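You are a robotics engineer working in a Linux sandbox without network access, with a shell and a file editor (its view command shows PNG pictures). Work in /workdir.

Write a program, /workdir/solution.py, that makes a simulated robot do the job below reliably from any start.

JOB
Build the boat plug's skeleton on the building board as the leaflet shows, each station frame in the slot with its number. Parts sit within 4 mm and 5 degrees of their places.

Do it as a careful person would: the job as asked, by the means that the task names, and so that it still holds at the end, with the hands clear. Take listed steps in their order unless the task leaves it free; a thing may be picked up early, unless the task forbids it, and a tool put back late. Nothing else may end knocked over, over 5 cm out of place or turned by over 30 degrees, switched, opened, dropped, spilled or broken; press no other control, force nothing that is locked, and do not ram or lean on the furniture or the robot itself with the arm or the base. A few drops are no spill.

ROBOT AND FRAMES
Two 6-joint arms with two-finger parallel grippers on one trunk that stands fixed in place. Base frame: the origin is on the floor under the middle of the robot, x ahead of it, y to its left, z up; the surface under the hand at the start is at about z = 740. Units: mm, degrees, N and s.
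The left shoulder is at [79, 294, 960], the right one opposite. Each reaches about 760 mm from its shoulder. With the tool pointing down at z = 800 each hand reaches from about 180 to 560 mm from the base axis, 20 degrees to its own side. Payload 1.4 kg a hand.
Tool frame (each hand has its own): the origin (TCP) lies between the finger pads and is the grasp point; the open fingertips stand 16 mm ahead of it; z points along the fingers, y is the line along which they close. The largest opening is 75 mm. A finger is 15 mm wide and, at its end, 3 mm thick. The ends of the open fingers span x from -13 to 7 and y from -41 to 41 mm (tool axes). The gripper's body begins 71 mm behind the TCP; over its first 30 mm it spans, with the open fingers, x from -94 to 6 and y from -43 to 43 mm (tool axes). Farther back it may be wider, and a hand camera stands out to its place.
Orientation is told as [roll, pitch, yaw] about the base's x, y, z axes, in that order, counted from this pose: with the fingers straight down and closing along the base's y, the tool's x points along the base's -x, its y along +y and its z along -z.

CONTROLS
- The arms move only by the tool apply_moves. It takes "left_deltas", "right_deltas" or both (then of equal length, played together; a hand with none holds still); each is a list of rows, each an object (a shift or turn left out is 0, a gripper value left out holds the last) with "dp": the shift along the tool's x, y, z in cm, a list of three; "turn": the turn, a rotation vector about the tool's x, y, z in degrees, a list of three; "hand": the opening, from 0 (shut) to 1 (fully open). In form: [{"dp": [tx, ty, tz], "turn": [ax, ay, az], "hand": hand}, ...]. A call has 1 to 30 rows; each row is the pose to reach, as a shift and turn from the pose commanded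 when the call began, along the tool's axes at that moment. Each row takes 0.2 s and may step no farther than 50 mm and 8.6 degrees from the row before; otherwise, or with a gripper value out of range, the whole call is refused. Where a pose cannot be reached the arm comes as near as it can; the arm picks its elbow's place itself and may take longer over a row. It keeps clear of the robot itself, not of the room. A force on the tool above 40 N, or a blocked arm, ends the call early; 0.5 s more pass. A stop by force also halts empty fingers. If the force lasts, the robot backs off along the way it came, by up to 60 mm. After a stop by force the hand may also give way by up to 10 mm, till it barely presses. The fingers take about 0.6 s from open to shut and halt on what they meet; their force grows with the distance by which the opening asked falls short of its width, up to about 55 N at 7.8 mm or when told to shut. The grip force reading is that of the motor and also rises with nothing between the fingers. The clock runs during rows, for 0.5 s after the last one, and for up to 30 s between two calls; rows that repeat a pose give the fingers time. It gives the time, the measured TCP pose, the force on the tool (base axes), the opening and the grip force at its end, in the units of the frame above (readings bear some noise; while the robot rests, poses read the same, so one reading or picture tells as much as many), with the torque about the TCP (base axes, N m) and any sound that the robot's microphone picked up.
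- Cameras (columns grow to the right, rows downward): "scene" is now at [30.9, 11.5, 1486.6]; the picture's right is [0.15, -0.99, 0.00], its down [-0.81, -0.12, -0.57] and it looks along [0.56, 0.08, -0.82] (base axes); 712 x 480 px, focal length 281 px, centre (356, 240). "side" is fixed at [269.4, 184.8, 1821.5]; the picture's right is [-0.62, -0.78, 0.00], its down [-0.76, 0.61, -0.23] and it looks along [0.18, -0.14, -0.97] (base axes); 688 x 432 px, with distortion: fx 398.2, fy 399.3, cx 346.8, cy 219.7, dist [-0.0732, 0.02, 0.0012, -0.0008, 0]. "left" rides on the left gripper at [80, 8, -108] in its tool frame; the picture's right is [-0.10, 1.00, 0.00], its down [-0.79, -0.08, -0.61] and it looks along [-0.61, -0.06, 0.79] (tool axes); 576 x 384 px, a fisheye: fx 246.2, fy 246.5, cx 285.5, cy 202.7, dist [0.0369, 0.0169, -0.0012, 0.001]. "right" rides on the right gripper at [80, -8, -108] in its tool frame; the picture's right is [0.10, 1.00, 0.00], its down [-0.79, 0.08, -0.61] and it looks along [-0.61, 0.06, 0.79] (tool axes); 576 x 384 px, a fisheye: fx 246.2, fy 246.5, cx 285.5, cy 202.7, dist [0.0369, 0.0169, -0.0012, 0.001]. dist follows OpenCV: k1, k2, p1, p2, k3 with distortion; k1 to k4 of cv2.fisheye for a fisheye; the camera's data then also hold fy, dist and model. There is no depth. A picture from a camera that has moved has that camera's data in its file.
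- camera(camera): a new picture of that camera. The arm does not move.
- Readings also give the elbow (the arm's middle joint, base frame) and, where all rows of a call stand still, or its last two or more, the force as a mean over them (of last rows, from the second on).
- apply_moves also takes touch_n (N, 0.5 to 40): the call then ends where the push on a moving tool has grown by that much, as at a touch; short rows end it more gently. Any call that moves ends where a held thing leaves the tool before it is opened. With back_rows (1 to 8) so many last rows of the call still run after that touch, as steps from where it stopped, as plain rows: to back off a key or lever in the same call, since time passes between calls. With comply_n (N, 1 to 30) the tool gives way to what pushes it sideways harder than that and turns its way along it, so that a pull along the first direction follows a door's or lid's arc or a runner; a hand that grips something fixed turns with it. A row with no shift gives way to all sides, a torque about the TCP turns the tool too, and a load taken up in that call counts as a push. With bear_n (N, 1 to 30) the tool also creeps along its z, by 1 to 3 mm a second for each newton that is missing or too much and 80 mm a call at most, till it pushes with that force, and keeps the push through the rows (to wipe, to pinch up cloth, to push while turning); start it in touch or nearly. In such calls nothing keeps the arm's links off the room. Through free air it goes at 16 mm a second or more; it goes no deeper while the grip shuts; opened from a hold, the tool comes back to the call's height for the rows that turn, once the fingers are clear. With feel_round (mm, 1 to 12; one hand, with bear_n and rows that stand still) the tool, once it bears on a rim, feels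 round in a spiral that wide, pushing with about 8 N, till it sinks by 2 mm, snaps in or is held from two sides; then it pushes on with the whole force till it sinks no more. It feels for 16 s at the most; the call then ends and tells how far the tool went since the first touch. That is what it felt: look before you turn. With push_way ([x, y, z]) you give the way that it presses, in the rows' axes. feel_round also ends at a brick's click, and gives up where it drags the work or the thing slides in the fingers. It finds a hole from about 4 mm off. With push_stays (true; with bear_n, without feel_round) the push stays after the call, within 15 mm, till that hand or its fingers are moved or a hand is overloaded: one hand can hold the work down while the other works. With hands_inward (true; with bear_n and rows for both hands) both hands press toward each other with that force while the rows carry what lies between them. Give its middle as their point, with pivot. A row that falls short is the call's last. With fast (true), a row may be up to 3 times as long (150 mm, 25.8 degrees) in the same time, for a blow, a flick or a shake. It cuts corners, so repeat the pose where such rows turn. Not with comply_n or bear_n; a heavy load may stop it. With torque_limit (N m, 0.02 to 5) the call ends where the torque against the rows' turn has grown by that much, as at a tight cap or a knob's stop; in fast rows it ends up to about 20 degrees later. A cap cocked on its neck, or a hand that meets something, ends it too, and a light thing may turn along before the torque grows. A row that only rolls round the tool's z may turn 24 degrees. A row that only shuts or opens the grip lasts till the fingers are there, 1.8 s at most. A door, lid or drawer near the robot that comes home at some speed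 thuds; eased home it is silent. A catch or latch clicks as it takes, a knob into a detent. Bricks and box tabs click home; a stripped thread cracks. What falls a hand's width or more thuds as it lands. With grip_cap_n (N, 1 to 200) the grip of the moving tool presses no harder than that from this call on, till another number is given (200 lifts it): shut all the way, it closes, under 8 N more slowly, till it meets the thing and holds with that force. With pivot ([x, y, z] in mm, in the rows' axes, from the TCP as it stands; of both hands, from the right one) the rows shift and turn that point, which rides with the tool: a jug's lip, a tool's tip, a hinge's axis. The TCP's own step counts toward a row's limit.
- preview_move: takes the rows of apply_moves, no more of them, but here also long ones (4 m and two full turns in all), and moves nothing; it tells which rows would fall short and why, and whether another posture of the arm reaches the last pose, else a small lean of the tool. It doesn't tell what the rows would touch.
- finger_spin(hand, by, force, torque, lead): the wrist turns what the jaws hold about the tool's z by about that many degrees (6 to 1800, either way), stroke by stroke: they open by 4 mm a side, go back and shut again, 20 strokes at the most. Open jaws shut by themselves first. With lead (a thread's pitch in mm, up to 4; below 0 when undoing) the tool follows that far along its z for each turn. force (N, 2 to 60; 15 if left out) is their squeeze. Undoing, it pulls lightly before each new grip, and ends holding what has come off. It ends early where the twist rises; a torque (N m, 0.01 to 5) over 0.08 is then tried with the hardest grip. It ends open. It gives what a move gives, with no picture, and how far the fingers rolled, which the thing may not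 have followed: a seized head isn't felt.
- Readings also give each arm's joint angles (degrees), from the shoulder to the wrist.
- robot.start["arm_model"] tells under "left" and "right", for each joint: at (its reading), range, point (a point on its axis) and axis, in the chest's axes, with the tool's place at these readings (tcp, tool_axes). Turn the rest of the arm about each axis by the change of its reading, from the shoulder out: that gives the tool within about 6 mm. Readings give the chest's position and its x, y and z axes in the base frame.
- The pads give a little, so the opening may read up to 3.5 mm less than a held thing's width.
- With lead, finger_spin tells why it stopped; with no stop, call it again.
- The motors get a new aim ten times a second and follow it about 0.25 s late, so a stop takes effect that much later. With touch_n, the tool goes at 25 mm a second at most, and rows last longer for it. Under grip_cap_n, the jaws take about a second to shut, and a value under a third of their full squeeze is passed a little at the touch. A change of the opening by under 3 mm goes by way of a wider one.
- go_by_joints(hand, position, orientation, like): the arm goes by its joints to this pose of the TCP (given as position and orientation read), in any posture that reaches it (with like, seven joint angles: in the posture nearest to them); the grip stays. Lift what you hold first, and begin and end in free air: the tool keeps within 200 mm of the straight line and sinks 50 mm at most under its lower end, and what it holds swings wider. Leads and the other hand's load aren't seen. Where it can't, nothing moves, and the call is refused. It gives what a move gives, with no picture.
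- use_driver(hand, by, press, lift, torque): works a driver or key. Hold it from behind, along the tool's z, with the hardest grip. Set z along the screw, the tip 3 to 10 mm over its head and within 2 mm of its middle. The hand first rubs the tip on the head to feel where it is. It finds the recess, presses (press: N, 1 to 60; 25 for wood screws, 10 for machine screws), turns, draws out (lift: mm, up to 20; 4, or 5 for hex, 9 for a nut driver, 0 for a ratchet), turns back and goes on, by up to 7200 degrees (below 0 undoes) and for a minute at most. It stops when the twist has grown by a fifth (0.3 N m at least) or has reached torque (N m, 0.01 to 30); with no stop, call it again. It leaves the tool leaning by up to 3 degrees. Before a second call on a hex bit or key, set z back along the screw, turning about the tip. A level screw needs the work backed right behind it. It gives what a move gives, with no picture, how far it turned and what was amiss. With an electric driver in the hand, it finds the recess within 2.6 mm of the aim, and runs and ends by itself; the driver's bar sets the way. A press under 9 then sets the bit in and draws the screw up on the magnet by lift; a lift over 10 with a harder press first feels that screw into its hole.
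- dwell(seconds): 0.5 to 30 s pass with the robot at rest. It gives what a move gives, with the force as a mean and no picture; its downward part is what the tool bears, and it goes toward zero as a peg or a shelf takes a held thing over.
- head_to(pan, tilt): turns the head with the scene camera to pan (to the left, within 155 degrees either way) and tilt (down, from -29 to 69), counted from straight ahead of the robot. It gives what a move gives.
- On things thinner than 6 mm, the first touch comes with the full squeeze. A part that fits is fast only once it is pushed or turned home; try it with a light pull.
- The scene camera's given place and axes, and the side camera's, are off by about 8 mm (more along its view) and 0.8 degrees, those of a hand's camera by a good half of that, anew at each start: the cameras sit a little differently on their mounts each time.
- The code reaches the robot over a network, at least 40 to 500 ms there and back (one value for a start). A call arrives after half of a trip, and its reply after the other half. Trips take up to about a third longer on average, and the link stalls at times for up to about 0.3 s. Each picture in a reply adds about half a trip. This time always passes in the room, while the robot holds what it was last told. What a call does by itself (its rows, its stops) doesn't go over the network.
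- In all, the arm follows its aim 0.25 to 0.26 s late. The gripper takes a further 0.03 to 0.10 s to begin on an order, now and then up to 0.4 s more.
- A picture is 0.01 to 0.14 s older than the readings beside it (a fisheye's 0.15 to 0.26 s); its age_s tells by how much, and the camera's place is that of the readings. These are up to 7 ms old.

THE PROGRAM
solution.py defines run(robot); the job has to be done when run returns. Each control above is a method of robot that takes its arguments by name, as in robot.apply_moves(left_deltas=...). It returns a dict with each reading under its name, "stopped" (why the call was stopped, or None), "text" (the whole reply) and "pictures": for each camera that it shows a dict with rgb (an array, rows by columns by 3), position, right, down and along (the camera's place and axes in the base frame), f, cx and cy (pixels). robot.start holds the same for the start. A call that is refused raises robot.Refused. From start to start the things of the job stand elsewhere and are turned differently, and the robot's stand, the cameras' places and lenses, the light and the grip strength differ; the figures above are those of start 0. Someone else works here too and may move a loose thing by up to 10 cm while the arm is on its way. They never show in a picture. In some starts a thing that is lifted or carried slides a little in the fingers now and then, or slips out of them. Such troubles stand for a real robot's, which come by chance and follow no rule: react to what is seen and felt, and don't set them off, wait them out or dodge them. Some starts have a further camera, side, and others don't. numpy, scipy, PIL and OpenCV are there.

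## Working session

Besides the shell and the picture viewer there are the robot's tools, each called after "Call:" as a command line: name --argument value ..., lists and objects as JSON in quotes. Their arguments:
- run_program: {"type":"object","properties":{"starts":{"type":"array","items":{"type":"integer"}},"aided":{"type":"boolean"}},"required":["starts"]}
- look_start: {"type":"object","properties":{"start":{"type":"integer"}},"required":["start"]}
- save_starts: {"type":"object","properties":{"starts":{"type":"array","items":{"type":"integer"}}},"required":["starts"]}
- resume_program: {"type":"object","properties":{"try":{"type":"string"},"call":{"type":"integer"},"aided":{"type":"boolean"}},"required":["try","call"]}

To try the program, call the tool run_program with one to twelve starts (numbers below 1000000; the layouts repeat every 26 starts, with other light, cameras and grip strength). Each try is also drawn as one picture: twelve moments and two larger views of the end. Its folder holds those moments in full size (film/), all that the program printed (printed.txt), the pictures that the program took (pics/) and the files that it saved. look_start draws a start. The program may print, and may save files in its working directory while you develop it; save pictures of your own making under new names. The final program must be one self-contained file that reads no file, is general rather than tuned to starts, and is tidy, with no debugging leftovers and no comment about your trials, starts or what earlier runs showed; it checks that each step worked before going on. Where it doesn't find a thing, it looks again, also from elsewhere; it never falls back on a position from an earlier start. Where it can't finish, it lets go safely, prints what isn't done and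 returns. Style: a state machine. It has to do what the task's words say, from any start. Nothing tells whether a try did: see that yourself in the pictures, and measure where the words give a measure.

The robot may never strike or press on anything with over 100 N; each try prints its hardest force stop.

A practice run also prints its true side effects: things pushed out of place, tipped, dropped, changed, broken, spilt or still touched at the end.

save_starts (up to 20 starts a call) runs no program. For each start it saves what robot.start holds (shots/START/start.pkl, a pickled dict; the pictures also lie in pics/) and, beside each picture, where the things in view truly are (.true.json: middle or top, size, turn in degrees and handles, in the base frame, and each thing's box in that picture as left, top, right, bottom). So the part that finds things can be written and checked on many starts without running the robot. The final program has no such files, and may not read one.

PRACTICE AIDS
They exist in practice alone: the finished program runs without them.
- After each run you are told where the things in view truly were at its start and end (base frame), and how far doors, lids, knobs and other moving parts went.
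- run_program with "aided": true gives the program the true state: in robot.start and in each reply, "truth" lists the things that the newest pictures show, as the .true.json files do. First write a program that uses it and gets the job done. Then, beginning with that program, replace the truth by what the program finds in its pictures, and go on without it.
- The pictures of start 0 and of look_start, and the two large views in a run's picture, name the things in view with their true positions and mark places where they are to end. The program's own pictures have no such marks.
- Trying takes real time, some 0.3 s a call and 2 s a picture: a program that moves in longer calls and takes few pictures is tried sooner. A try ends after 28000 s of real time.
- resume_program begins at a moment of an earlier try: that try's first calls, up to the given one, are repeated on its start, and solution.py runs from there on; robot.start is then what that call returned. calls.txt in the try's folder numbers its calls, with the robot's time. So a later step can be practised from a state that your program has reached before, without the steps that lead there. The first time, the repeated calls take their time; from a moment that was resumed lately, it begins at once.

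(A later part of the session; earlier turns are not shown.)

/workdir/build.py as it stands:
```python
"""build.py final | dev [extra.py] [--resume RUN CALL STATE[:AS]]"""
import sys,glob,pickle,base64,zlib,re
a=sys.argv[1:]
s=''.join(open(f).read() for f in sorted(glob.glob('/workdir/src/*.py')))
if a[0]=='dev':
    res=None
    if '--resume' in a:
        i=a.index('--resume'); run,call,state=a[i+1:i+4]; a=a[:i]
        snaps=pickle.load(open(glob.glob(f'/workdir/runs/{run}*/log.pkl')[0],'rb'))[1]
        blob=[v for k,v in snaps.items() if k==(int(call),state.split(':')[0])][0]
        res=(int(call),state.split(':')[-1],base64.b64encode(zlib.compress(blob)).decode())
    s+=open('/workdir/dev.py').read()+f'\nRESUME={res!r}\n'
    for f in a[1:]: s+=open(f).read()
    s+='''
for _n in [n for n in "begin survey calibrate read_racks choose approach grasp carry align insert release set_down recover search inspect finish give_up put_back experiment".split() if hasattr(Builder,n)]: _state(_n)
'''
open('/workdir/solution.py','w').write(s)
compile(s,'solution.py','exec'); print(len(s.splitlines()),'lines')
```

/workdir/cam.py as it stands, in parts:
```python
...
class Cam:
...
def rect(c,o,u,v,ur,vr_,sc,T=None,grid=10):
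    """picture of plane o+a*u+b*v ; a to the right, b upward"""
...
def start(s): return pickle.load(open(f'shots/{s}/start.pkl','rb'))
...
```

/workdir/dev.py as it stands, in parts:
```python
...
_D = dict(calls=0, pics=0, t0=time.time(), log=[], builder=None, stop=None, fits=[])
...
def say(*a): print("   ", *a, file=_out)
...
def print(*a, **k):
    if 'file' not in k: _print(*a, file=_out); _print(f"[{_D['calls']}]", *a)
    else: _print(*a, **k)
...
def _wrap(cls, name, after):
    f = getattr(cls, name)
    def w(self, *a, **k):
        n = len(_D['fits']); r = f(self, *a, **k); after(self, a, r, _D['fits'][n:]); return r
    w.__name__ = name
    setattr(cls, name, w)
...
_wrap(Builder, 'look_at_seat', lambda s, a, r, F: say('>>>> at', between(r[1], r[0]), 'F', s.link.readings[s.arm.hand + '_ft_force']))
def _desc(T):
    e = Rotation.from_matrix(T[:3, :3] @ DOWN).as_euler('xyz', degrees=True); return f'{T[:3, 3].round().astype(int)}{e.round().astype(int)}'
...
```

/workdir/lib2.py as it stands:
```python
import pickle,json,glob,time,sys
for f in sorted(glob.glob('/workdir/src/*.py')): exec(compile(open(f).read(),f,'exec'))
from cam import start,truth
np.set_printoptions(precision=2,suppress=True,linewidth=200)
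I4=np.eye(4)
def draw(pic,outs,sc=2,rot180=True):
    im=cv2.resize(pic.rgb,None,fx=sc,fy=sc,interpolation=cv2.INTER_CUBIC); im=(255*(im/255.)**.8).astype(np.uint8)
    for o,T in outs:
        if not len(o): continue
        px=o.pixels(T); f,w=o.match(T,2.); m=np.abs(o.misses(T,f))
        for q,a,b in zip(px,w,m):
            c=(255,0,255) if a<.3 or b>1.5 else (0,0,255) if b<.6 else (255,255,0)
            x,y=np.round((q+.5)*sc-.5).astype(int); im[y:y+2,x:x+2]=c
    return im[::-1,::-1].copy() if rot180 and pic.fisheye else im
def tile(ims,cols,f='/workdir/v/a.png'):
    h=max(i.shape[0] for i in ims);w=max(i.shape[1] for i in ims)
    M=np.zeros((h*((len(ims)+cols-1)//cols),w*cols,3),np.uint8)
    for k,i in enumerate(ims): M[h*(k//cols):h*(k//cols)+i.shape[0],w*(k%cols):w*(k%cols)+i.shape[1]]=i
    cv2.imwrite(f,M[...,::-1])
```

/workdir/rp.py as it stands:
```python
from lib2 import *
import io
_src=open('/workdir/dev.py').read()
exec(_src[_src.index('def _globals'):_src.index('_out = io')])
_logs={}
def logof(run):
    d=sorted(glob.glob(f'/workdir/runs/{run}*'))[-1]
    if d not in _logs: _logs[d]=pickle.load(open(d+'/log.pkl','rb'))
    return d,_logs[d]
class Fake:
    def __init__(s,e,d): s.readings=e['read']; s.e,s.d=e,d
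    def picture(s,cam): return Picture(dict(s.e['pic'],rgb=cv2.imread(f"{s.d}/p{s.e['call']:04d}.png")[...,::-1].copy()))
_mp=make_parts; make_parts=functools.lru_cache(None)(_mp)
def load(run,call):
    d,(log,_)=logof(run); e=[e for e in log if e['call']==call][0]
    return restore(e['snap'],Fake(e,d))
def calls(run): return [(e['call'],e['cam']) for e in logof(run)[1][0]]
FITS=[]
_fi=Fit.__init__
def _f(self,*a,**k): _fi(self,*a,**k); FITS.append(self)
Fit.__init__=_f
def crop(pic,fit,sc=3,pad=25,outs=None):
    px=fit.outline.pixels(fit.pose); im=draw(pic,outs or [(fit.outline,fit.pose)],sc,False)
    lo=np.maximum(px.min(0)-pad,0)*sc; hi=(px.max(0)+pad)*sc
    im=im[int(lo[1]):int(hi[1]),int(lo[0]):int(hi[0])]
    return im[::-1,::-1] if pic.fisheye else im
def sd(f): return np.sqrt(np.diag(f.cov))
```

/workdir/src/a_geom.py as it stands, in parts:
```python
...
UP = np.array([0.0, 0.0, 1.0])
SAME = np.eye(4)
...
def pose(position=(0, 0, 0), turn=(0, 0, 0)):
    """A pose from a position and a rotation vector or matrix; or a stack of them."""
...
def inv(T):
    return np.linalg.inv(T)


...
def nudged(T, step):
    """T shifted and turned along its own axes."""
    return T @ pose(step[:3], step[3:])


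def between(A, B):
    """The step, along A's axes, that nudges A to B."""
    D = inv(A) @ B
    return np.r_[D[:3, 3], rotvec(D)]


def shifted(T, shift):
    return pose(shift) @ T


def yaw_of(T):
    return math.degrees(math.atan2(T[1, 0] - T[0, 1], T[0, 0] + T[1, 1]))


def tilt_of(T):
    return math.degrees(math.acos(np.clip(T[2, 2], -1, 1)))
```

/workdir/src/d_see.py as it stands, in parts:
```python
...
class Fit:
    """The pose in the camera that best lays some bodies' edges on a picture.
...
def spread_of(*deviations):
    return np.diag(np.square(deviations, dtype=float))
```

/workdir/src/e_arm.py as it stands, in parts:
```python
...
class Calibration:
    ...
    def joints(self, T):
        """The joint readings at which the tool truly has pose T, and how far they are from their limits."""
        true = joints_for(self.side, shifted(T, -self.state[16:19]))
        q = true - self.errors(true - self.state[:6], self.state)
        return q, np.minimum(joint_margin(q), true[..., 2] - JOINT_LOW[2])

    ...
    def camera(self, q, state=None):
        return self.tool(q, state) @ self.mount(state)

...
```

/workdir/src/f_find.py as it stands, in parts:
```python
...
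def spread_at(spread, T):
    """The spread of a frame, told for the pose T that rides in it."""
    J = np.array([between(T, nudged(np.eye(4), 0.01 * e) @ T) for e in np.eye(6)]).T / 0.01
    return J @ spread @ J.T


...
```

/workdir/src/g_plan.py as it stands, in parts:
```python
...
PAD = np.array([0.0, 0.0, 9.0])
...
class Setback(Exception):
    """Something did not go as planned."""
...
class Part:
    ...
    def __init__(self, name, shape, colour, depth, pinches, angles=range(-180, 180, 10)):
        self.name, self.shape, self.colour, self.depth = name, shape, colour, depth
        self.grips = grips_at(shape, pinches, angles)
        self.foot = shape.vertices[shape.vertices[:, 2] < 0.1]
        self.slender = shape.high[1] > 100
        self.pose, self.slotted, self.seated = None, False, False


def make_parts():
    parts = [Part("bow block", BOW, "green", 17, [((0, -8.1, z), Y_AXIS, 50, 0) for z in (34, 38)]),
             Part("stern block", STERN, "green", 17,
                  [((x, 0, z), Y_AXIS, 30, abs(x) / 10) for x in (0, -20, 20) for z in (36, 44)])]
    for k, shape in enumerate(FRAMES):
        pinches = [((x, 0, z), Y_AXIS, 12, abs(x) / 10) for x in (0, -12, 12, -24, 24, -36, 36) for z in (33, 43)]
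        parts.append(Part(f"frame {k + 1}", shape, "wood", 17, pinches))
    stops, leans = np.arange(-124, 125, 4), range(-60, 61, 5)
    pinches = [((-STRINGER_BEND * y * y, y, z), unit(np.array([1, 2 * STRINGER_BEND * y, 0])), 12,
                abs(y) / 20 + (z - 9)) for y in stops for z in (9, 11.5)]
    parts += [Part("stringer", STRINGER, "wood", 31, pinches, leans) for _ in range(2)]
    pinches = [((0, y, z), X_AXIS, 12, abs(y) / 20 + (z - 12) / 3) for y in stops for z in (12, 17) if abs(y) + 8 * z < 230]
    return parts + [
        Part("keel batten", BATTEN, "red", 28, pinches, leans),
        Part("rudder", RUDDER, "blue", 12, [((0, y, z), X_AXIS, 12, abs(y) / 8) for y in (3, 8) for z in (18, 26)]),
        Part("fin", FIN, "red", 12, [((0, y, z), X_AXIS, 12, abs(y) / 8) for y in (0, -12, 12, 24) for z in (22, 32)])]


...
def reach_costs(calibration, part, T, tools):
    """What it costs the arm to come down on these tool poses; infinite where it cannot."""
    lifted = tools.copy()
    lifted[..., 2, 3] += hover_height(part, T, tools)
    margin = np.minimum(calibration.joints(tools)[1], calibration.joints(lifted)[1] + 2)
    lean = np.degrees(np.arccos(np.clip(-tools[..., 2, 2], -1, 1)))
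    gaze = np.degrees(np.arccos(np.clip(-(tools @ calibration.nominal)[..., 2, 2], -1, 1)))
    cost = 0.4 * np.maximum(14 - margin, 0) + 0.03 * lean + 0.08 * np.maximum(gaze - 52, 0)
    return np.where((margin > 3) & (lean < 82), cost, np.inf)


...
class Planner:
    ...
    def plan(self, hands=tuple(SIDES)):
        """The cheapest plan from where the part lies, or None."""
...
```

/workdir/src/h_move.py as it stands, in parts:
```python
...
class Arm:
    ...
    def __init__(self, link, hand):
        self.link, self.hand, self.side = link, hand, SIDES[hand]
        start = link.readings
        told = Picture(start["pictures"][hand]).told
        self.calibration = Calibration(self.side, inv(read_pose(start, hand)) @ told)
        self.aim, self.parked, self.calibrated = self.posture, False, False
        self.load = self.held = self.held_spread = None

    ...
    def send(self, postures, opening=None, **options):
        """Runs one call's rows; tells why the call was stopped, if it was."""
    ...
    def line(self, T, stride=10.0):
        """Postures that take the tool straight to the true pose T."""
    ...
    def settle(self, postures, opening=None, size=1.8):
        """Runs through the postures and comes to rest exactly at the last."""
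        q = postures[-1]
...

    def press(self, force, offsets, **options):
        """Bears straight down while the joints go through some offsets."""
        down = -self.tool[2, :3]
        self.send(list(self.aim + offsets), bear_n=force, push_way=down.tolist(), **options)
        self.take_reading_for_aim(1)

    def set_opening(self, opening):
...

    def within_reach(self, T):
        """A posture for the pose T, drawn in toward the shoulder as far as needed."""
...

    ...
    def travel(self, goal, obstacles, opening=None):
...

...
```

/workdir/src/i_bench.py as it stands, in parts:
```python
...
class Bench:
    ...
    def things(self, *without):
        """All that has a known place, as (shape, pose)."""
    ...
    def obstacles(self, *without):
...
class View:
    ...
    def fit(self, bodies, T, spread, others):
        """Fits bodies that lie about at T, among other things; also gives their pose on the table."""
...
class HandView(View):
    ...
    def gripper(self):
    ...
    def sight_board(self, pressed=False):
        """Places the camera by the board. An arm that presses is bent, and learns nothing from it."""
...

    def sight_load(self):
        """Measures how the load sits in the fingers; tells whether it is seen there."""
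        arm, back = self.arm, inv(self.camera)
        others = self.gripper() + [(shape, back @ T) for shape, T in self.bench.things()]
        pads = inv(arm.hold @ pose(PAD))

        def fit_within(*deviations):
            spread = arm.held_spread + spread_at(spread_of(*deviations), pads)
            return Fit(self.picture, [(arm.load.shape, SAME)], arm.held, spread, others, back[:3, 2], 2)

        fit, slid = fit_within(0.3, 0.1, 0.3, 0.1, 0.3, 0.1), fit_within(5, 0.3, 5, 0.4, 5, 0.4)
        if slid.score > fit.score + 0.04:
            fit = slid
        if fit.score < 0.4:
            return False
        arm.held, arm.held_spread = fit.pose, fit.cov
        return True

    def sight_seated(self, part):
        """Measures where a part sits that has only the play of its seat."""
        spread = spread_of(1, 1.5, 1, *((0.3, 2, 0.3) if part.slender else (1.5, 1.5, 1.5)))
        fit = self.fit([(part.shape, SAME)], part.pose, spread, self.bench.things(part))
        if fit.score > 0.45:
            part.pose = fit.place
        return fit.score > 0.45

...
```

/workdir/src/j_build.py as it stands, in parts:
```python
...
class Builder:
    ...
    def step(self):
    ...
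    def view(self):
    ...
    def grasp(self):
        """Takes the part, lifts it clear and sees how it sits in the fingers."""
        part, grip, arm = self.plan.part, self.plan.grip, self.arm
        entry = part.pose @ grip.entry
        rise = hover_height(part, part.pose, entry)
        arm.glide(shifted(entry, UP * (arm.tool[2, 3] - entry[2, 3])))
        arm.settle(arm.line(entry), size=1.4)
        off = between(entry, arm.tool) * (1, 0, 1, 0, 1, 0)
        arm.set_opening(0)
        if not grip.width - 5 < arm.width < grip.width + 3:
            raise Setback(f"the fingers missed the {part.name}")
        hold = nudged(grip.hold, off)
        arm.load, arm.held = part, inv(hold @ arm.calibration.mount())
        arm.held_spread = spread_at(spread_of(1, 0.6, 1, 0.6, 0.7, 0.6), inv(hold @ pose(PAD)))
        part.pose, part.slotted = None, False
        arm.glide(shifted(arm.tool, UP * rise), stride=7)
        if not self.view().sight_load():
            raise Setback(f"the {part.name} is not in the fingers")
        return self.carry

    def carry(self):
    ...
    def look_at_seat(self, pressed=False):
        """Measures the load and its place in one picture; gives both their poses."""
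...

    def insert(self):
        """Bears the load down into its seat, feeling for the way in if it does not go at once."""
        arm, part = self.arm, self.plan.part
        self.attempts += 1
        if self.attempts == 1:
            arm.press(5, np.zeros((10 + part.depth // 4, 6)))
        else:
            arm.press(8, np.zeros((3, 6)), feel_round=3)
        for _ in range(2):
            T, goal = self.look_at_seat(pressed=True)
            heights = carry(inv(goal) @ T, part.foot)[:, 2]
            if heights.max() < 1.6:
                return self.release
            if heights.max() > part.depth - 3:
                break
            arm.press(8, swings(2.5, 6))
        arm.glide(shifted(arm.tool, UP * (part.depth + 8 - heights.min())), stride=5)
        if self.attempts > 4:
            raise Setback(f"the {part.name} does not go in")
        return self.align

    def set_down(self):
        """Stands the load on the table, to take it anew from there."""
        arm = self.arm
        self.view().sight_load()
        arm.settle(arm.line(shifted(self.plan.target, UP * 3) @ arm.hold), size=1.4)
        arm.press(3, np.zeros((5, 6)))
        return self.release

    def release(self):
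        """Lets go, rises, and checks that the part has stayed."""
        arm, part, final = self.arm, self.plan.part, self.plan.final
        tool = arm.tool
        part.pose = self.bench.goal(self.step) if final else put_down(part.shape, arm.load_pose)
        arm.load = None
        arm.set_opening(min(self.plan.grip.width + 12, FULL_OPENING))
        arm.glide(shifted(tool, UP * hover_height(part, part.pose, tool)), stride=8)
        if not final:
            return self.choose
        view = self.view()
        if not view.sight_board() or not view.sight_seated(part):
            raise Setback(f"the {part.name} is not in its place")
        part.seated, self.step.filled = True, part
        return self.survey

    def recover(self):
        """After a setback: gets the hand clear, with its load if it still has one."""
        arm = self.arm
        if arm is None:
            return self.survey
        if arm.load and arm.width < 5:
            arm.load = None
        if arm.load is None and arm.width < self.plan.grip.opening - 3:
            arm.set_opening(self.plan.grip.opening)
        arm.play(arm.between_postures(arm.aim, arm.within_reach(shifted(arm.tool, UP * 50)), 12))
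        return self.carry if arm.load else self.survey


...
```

View /workdir/v/a.png

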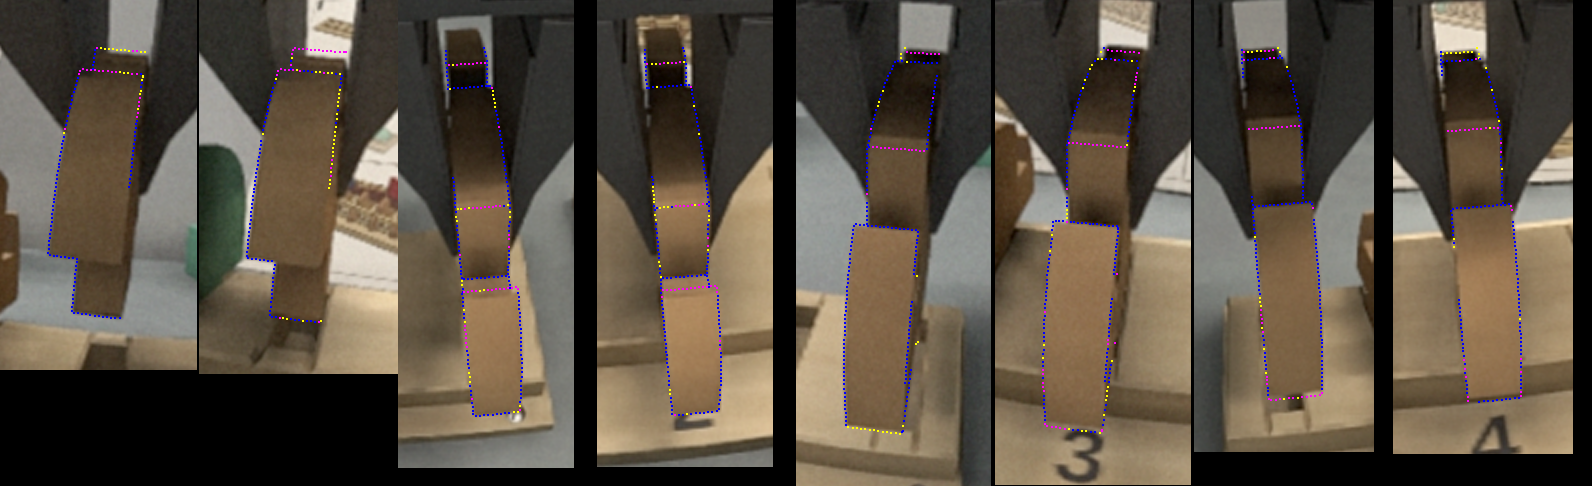

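```bash
cd /workdir; python3 - <<'EOF'
import os; os.chdir('/workdir')
exec(open('rp.py').read())
from cam import Cam,rect,save
ims=[]
def face(run,c,k,side,pressed=False):
    b=load(run,c); v=b.view(); v.sight_board(pressed); part=b.bench.frames[k]; T=part.pose
    f=v.fit([(part.shape,SAME)],T,spread_of(1,1,1,1,1,1),b.bench.things(part)); T=f.place
    e=b.link.e; cam=Cam(dict(e['pic'],rgb=v.picture.rgb)); side=np.sign(carry(inv(T),v.camera[:3,3])[1]); print(run,c,k,carry(inv(T),v.camera[:3,3]),round(f.score,2))
    a=rect(cam,carry(T,(0,6*side,0)),T[:3,0],T[:3,2],(-85,85),(0,90),5,v.camera,0)
    V=part.shape.vertices; V=V[V[:,1]>0]
    for x,_,z in V: cv2.circle(a,(int((x+85)*5),int((90-z)*5)),2,(0,0,255),-1)
    ims.append(a)
face('015',89,1,0); face('016',144,2,0); face('016',118,0,0); face('016',138,1,0)
face('015',40,4,0); face('015',61,1,0)
tile(ims,2)
EOF
```

```text
015 89 1 [-277.28 -196.59  147.47] 0.87
016 144 2 [-152.5   372.86  161.36] 0.71
016 118 0 [-129.65  -42.01  184.38] 0.77
016 138 1 [-141.84  -64.77  159.3 ] 0.82
015 40 4 [-316.23   80.26  188.52] 0.81
015 61 1 [-154.86  107.35  183.86] 0.84
```

View /workdir/v/a.png

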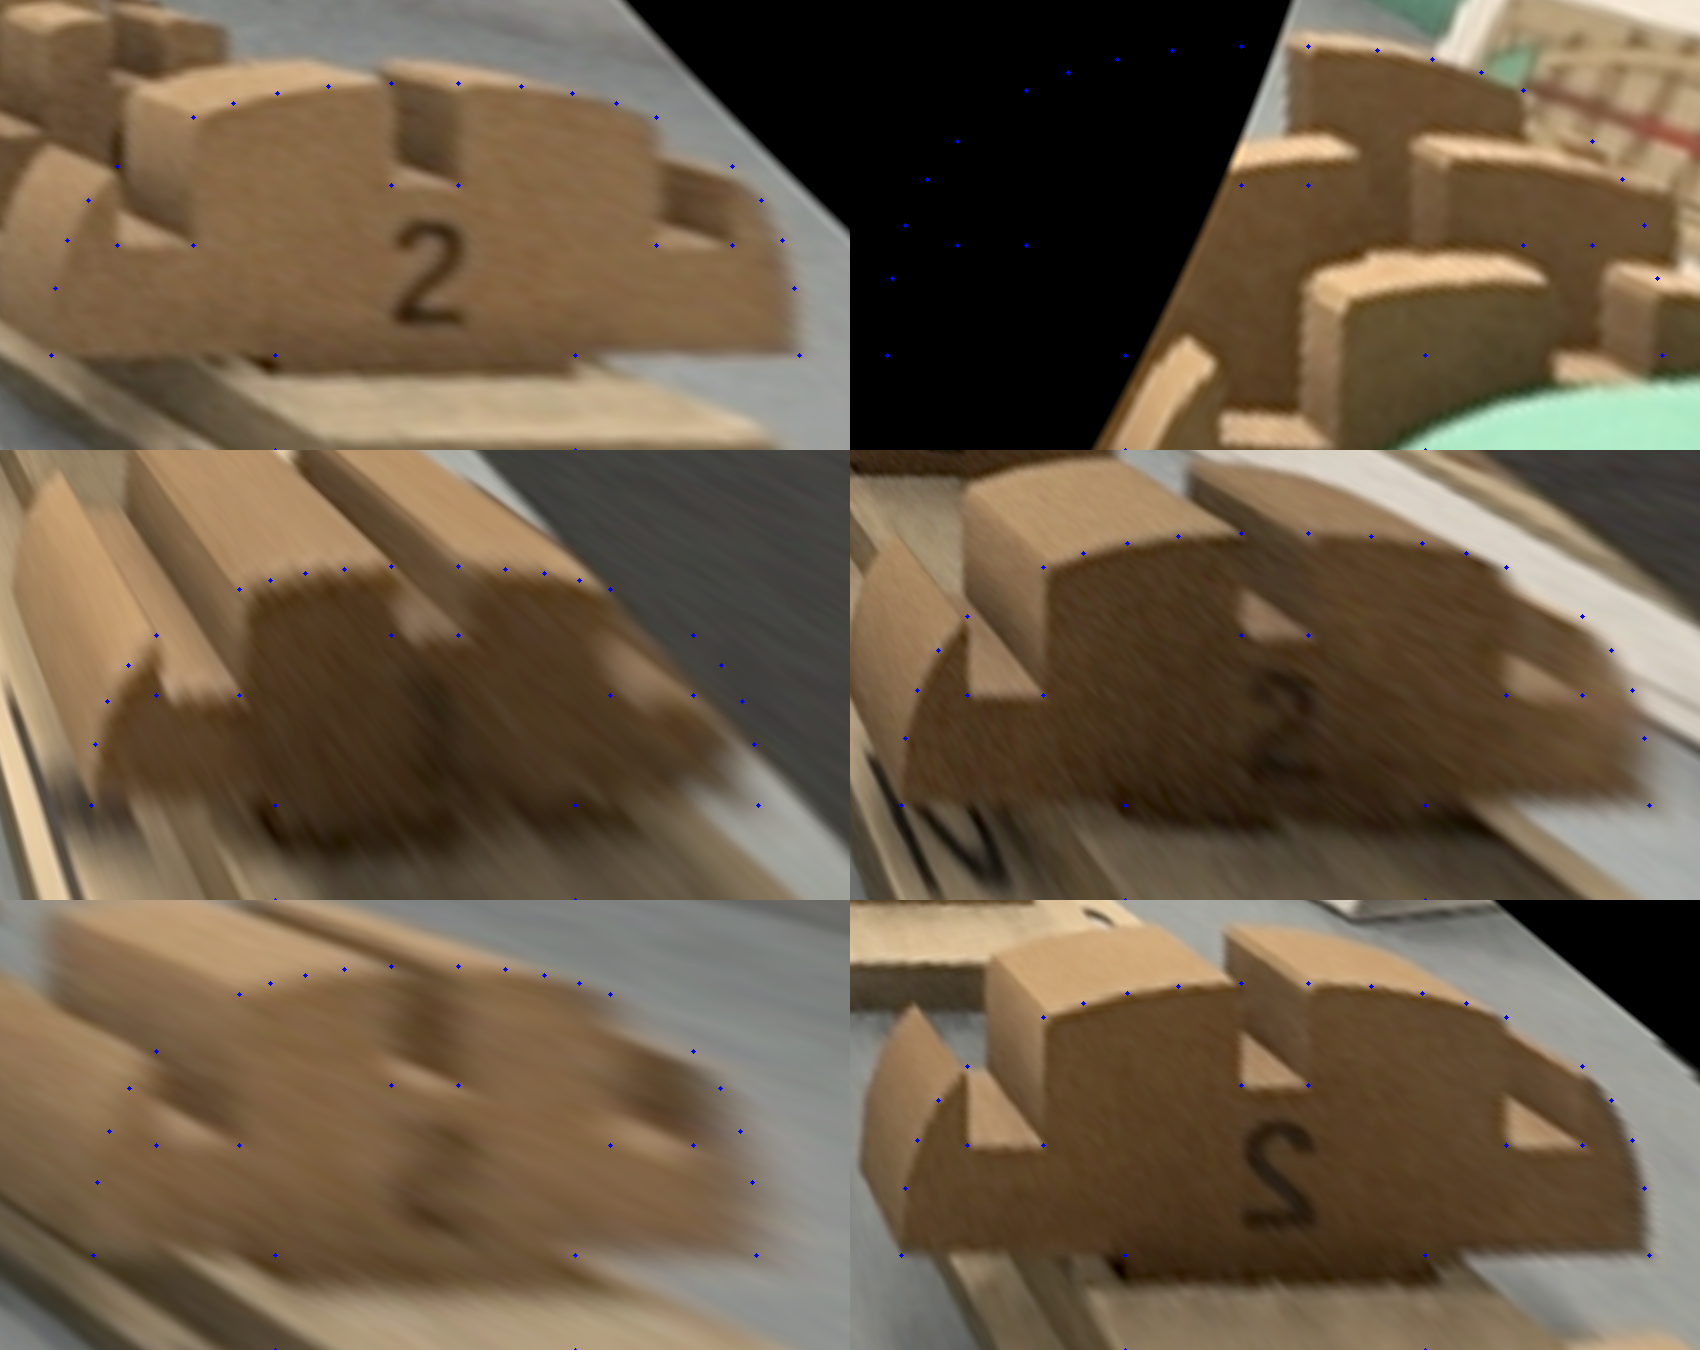

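```bash
cd /workdir; python3 - <<'EOF'
s=open('/workdir/src/i_bench.py').read()
old=s[s.index("    def sight_load"):s.index("    def sight_seated")]
new='''    def sight_load(self):
        """Measures how the load sits in the fingers; tells whether it is seen there.

        A flat part is seen edge-on, which tells little of its place between the pads: there the
        picture overrules the grasp only if it plainly shows that the part has slid.
        """
        arm, back = self.arm, inv(self.camera)
        others = self.gripper() + [(shape, back @ T) for shape, T in self.bench.things()]
        pads = inv(arm.hold @ pose(PAD))

        def fit_within(shift, turn):
            spread = spread_at(spread_of(shift, 0.5, shift, 0.5, turn, 0.5), pads)
            return Fit(self.picture, [(arm.load.shape, SAME)], arm.held, spread, others, back[:3, 2], 2)

        fit, slid = fit_within(*((0.15, 0.1) if arm.load.flat else (1, 0.7))), fit_within(5, 5)
        if slid.score > fit.score + (0.12 if arm.load.flat else 0.05):
            fit = slid
        if fit.score > 0.4:
            arm.held = fit.pose
        return fit.score > 0.4

'''
s=s.replace(old,new)
open('/workdir/src/i_bench.py','w').write(s)
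s=open('/workdir/src/h_move.py').read()
s=s.replace("self.load = self.held = self.held_spread = None","self.load = self.held = None")
s=s.replace('''    def press(self, force, offsets, **options):
        """Bears straight down while the joints go through some offsets."""
        down = -self.tool[2, :3]
        self.send(list(self.aim + offsets), bear_n=force, push_way=down.tolist(), **options)
''','''    def press(self, force, rows, radius=0.0):
        """Bears straight down for some rows, circling ever wider up to the radius and back."""
        count = np.arange(rows)
        radii = radius * np.interp(count, (0, 2, rows - 6, rows - 3), (0, 0.5, 1, 0))
        shifts = radii[:, None] * np.c_[np.cos(count), np.sin(count), np.zeros(rows)]
        postures = self.calibration.joints(shifted(self.calibration.tool(self.aim), shifts))[0]
        self.send(list(postures), bear_n=force, push_way=(-self.tool[2, :3]).tolist())
''')
open('/workdir/src/h_move.py','w').write(s)
s=open('/workdir/src/g_plan.py').read()
s=s.replace("        self.slender = shape.high[1] > 100","        self.slender, self.flat = shape.high[1] > 100, pinches[0][2] < 20")
s=s.replace("12, abs(x) / 10) for x in (0, -12, 12, -24, 24, -36, 36) for z in (33, 43)]","12, abs(x) / 3) for x in (0, -12, 12, -24, 24) for z in (33, 43)]")
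s=s.replace("+ 0.03 * lean +","+ 0.03 * lean + 0.3 * np.maximum(lean - 42, 0) +")
open('/workdir/src/g_plan.py','w').write(s)
s=open('/workdir/src/j_build.py').read()
s=s.replace('''        off = between(entry, arm.tool) * (1, 0, 1, 0, 1, 0)
        arm.set_opening(0)
''','''        arm.set_opening(0)
''').replace('''        hold = nudged(grip.hold, off)
''','''        hold = nudged(grip.hold, between(entry, arm.tool) * (1, 0, 1, 0, 1, 0))
''').replace('''        arm.held_spread = spread_at(spread_of(1, 0.6, 1, 0.6, 0.7, 0.6), inv(hold @ pose(PAD)))
''','')
old=s[s.index("    def insert"):s.index("    def set_down")]
new='''    def insert(self):
        """Bears the load down into its seat, circling if it did not go in at once."""
        arm, part = self.arm, self.plan.part
        arm.press(4, *((26, 3 + self.attempts) if self.attempts else (11 + part.depth // 4, 0)))
        self.attempts += 1
        for again in (True, False):
            T, goal = self.look_at_seat(pressed=True)
            points = part.foot if part.slender else [carry(arm.hold, PAD)]
            heights = (carry(inv(goal) @ T, points) - points)[:, 2]
            if heights.max() < 3:
                return self.release
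            if again:
                arm.press(5, 16, 3.5)
        arm.settle(arm.line(shifted(arm.tool, UP * (part.depth + 16 - heights.min())), 6))
        if self.attempts > 2:
            raise Setback(f"the {part.name} does not go in")
        return self.align

'''
s=s.replace(old,new)
s=s.replace("arm.press(3, np.zeros((5, 6)))","arm.press(2, 5)")
old=s[s.index("        if not final:\n"):s.index("    def recover")]
new='''        return self.inspect if final else self.choose

    def inspect(self):
        """Looks at the placed part from beside it."""
        arm, part, tool = self.arm, self.plan.part, self.arm.tool
        aside = tool[:3, 1] * np.sign(tool[:3, 1] @ ((60, 300 * arm.side, 0) - tool[:3, 3]))
        arm.travel(arm.within_reach(shifted(tool, 70 * aside + 25 * UP)), self.bench.obstacles())
        view = self.view()
        if not view.sight_board() or not view.sight_seated(part):
            raise Setback(f"the {part.name} is not in its place")
        part.seated, self.step.filled = True, part
        return self.survey

'''
s=s.replace(old,new).replace('''"""Lets go, rises, and checks that the part has stayed."""''','''"""Lets go and rises."""''')
open('/workdir/src/j_build.py','w').write(s)
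s=open('/workdir/dev.py').read()
s=s.replace("def _desc(T)","""def _truth(s, a, r, F):
    tr = _D['log'][-1]['truth']
    if tr and s.arm.load:
        T = s.camera @ s.arm.held; W = s.bench.board; c = carry(inv(W) @ T, s.arm.load.shape.middle)
        f5 = _D.setdefault('W', np.array([t['centre'] for t in s.arm.link.robot.start['truth'] + tr if 'fifth' in t['name']][0]) + (0, 295, -48))
        t = min(tr, key=lambda t: np.linalg.norm(t['centre'] - f5 - c))
        say('TRUTH', t['name'], 'est-true', (c - (t['centre'] - f5)).round(1), 'tilt', t['tilt'], round(tilt_of(T), 1), 'yaw', round((yaw_of(inv(W) @ T) - t['yaw'] - 90 + 180) % 360 - 180, 1), 'w', s.arm.width)
_wrap(HandView, 'sight_load', _truth)
_wrap(Builder, 'inspect', lambda s, a, r, F: say('>>>> FINAL', s.plan.part.name, between(s.bench.goal([t for t in s.bench.steps if t.filled is s.plan.part][0]), s.plan.part.pose)))
def _desc(T)""")
open('/workdir/dev.py','w').write(s)
EOF
cat > x3.py <<'EOF'
MOST_SETBACKS=0
EOF
python3 build.py dev x3.py
```

```text
1865 lines
```

Call:
run_program --starts '[2,4,5]' --aided true

```text
start 2: the program ran to its end; ended at 559 s after 248 calls; force stops 0; side effects: hull stringer is still touched; picture: runs/017_start2/film.png
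truly, at the start (base frame, mm): first station frame middle [490.0, -345.0, 782.0], turned -90.0 degrees; second station frame middle [490.0, 295.0, 786.0], turned -90.0 degrees; third station frame middle [490.0, -395.0, 789.0], turned -90.0 degrees; fourth station frame middle [490.0, 395.0, 789.0], turned -90.0 degrees; fifth station frame middle [490.0, -295.0, 788.0], turned -90.0 degrees; sixth station frame middle [490.0, 345.0, 784.0], turned -90.0 degrees; stern block middle [305.0, 279.0, 773.0], turned 151.0 degrees; bow block middle [301.0, -269.0, 773.0], turned -177.0 degrees; curved stringer middle [319.0, 0.0, 747.0], turned -90.0 degrees; curved stringer middle [254.0, 15.0, 747.0], turned -89.0 degrees; keel fin middle [334.0, -384.0, 767.0], turned -62.0 degrees; rudder middle [382.0, 421.0, 761.0], turned -120.0 degrees; keel batten middle [385.0, 7.0, 760.0], turned 91.0 degrees
truly, at the end (base frame, mm): first station frame middle [490.0, 135.0, 791.0], turned -90.0 degrees; second station frame middle [490.0, 81.0, 795.0], turned -90.0 degrees; third station frame middle [490.0, 27.0, 798.0], turned -90.0 degrees; fourth station frame middle [490.0, -27.0, 798.0], turned -90.0 degrees; fifth station frame middle [490.0, -81.0, 797.0], turned -90.0 degrees; sixth station frame middle [490.0, -135.0, 793.0], turned -90.0 degrees; stern block middle [490.0, 183.0, 791.0], turned -90.0 degrees; bow block middle [490.0, -193.0, 791.0], turned -90.0 degrees; curved stringer middle [319.0, 0.0, 747.0], turned -90.0 degrees; curved stringer middle [534.0, 4.0, 852.0], turned -93.0 degrees; keel fin middle [334.0, -384.0, 767.0], turned -62.0 degrees; rudder middle [382.0, 421.0, 761.0], turned -120.0 degrees; keel batten middle [385.0, 7.0, 760.0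], turned 91.0 degrees; leaflet middle [758.0, -130.0, 873.0], turned -77.0 degrees
[248] Setback: the board is not to be seen.
[248] calls 248 pics 75 real 639

start 4: the program ran to its end; ended at 431 s after 226 calls; force stops 0; side effects: hull station is still touched; picture: runs/017_start4/film.png
truly, at the start (base frame, mm): first station frame middle [490.0, -345.0, 782.0], turned -90.0 degrees; second station frame middle [490.0, 295.0, 786.0], turned -90.0 degrees; third station frame middle [490.0, -395.0, 789.0], turned -90.0 degrees; fourth station frame middle [490.0, 395.0, 789.0], turned -90.0 degrees; fifth station frame middle [490.0, -295.0, 788.0], turned -90.0 degrees; sixth station frame middle [490.0, 345.0, 784.0], turned -90.0 degrees; stern block middle [259.0, 303.0, 773.0], turned -155.0 degrees; bow block middle [345.0, -510.0, 773.0], turned -108.0 degrees; curved stringer middle [332.0, 139.0, 747.0], turned -90.0 degrees; curved stringer middle [257.0, 63.0, 747.0], turned -93.0 degrees; keel fin middle [318.0, -254.0, 767.0], turned -51.0 degrees; rudder middle [344.0, 338.0, 761.0], turned 16.0 degrees; keel batten middle [390.0, 10.0, 760.0], turned -93.0 degrees
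truly, at the end (base frame, mm): first station frame middle [488.0, 136.0, 793.0], turned -90.0 degrees; second station frame middle [490.0, 81.0, 795.0], turned -90.0 degrees; third station frame middle [490.0, 27.0, 798.0], turned -90.0 degrees; fourth station frame middle [490.0, -27.0, 798.0], turned -90.0 degrees; fifth station frame middle [490.0, -81.0, 797.0], turned -90.0 degrees; sixth station frame middle [494.0, -131.0, 816.0], turned -88.0 degrees; stern block middle [490.0, 183.0, 791.0], turned -90.0 degrees; bow block middle [490.0, -193.0, 791.0], turned -90.0 degrees; curved stringer middle [332.0, 139.0, 747.0], turned -90.0 degrees; curved stringer middle [257.0, 63.0, 747.0], turned -93.0 degrees; keel fin middle [318.0, -254.0, 767.0], turned -51.0 degrees; rudder middle [344.0, 338.0, 761.0], turned 16.0 degrees; keel batten middle [390.0, 10.0, 760.0], turned -93.0 degrees; leaflet middle [771.0, 40.0, 873.0], turned -101.0 degrees
[226] Setback: the frame 6 does not go in.
[226] calls 226 pics 68 real 531

start 5: the program ran to its end; ended at 509 s after 246 calls; force stops 0; side effects: hull stringer is still touched; picture: runs/017_start5/film.png
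truly, at the start (base frame, mm): first station frame middle [490.0, -345.0, 782.0], turned -90.0 degrees; second station frame middle [490.0, 295.0, 786.0], turned -90.0 degrees; third station frame middle [490.0, -395.0, 789.0], turned -90.0 degrees; fourth station frame middle [490.0, 395.0, 789.0], turned -90.0 degrees; fifth station frame middle [490.0, -295.0, 788.0], turned -90.0 degrees; sixth station frame middle [490.0, 345.0, 784.0], turned -90.0 degrees; stern block middle [360.0, 203.0, 773.0], turned -95.0 degrees; bow block middle [280.0, -345.0, 773.0], turned -23.0 degrees; curved stringer middle [319.0, 0.0, 747.0], turned -90.0 degrees; curved stringer middle [263.0, -21.0, 747.0], turned -89.0 degrees; keel fin middle [322.0, -243.0, 767.0], turned -72.0 degrees; rudder middle [297.0, 418.0, 761.0], turned 67.0 degrees; keel batten middle [366.0, -52.0, 760.0], turned -89.0 degrees; leaflet middle [732.0, 103.0, 873.0], turned -91.0 degrees
truly, at the end (base frame, mm): first station frame middle [490.0, 135.0, 791.0], turned -90.0 degrees; second station frame middle [490.0, 81.0, 795.0], turned -90.0 degrees; third station frame middle [490.0, 27.0, 798.0], turned -90.0 degrees; fourth station frame middle [490.0, -27.0, 798.0], turned -90.0 degrees; fifth station frame middle [490.0, -81.0, 797.0], turned -90.0 degrees; sixth station frame middle [490.0, -135.0, 793.0], turned -90.0 degrees; stern block middle [490.0, 183.0, 791.0], turned -90.0 degrees; bow block middle [490.0, -193.0, 791.0], turned -90.0 degrees; curved stringer middle [319.0, 0.0, 747.0], turned -90.0 degrees; curved stringer middle [534.0, 0.0, 852.0], turned -93.0 degrees; keel fin middle [322.0, -243.0, 767.0], turned -72.0 degrees; rudder middle [297.0, 418.0, 761.0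], turned 67.0 degrees; keel batten middle [366.0, -52.0, 760.0], turned -89.0 degrees; leaflet middle [732.0, 103.0, 873.0], turned -91.0 degrees
[246] Setback: the board is not to be seen.
[246] calls 246 pics 75 real 617
```

```bash
cd /workdir; ls runs | tail -3
```

```text
017_start2
017_start4
017_start5
```

```bash
cd /workdir; ls; wc -l src/*; cat show.sh; ls runs | tail -20
```

```text
Pbatten.pkl
Pboard.pkl
Pbow.pkl
Pfin.pkl
Pfing.pkl
Pfing2.pkl
Pfing3.pkl
Pframes.pkl
Pframes2.pkl
Prudder.pkl
Pstern.pkl
Pstringer.pkl
base.py
build.py
calib13.pkl
cam.py
dev.py
explore.py
k1.py
kin.py
lib.py
lib2.py
m1.py
m2.py
m3.py
mdl.py
mont.py
pics
poses.pkl
pv.py
rp.py
runs
shots
show.sh
solution.py
src
start0
sv.py
t1.py
t10.py
t11.py
t12.py
t2.py
t3.py
t4.py
t5.py
t6.py
t7.py
t8.py
t9.py
tab.py
v
views.pkl
views.py
x1.py
x2.py
x3.py
   74 src/a_geom.py
   86 src/b_mesh.py
   85 src/c_parts.py
  279 src/d_see.py
  163 src/e_arm.py
  125 src/f_find.py
  264 src/g_plan.py
  189 src/h_move.py
  249 src/i_bench.py
  243 src/j_build.py
 1757 total
#!/bin/bash
# show.sh RUN [from-call]: condensed dev log
d=$(ls -d runs/${1}* | tail -1); echo $d
awk -v f=${2:-0} -v t=${3:-99999} '/^\[/{c=substr($1,2)+0} c>=f&&c<=t' $d/dev.txt | sed -E 's/ sd\[[^]]*\]//g; s/  +/ /g; s/ cpu=[0-9]+//; s/\[ /[/g'
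002_start1
004_start1
005_start3
006_start13
007_start13
008_start0
008_start9
009_start3
010_start0
011_start0
012_start0
013_start0
014_start0
015_start0
016_start0
017_start2
017_start4
017_start5
```

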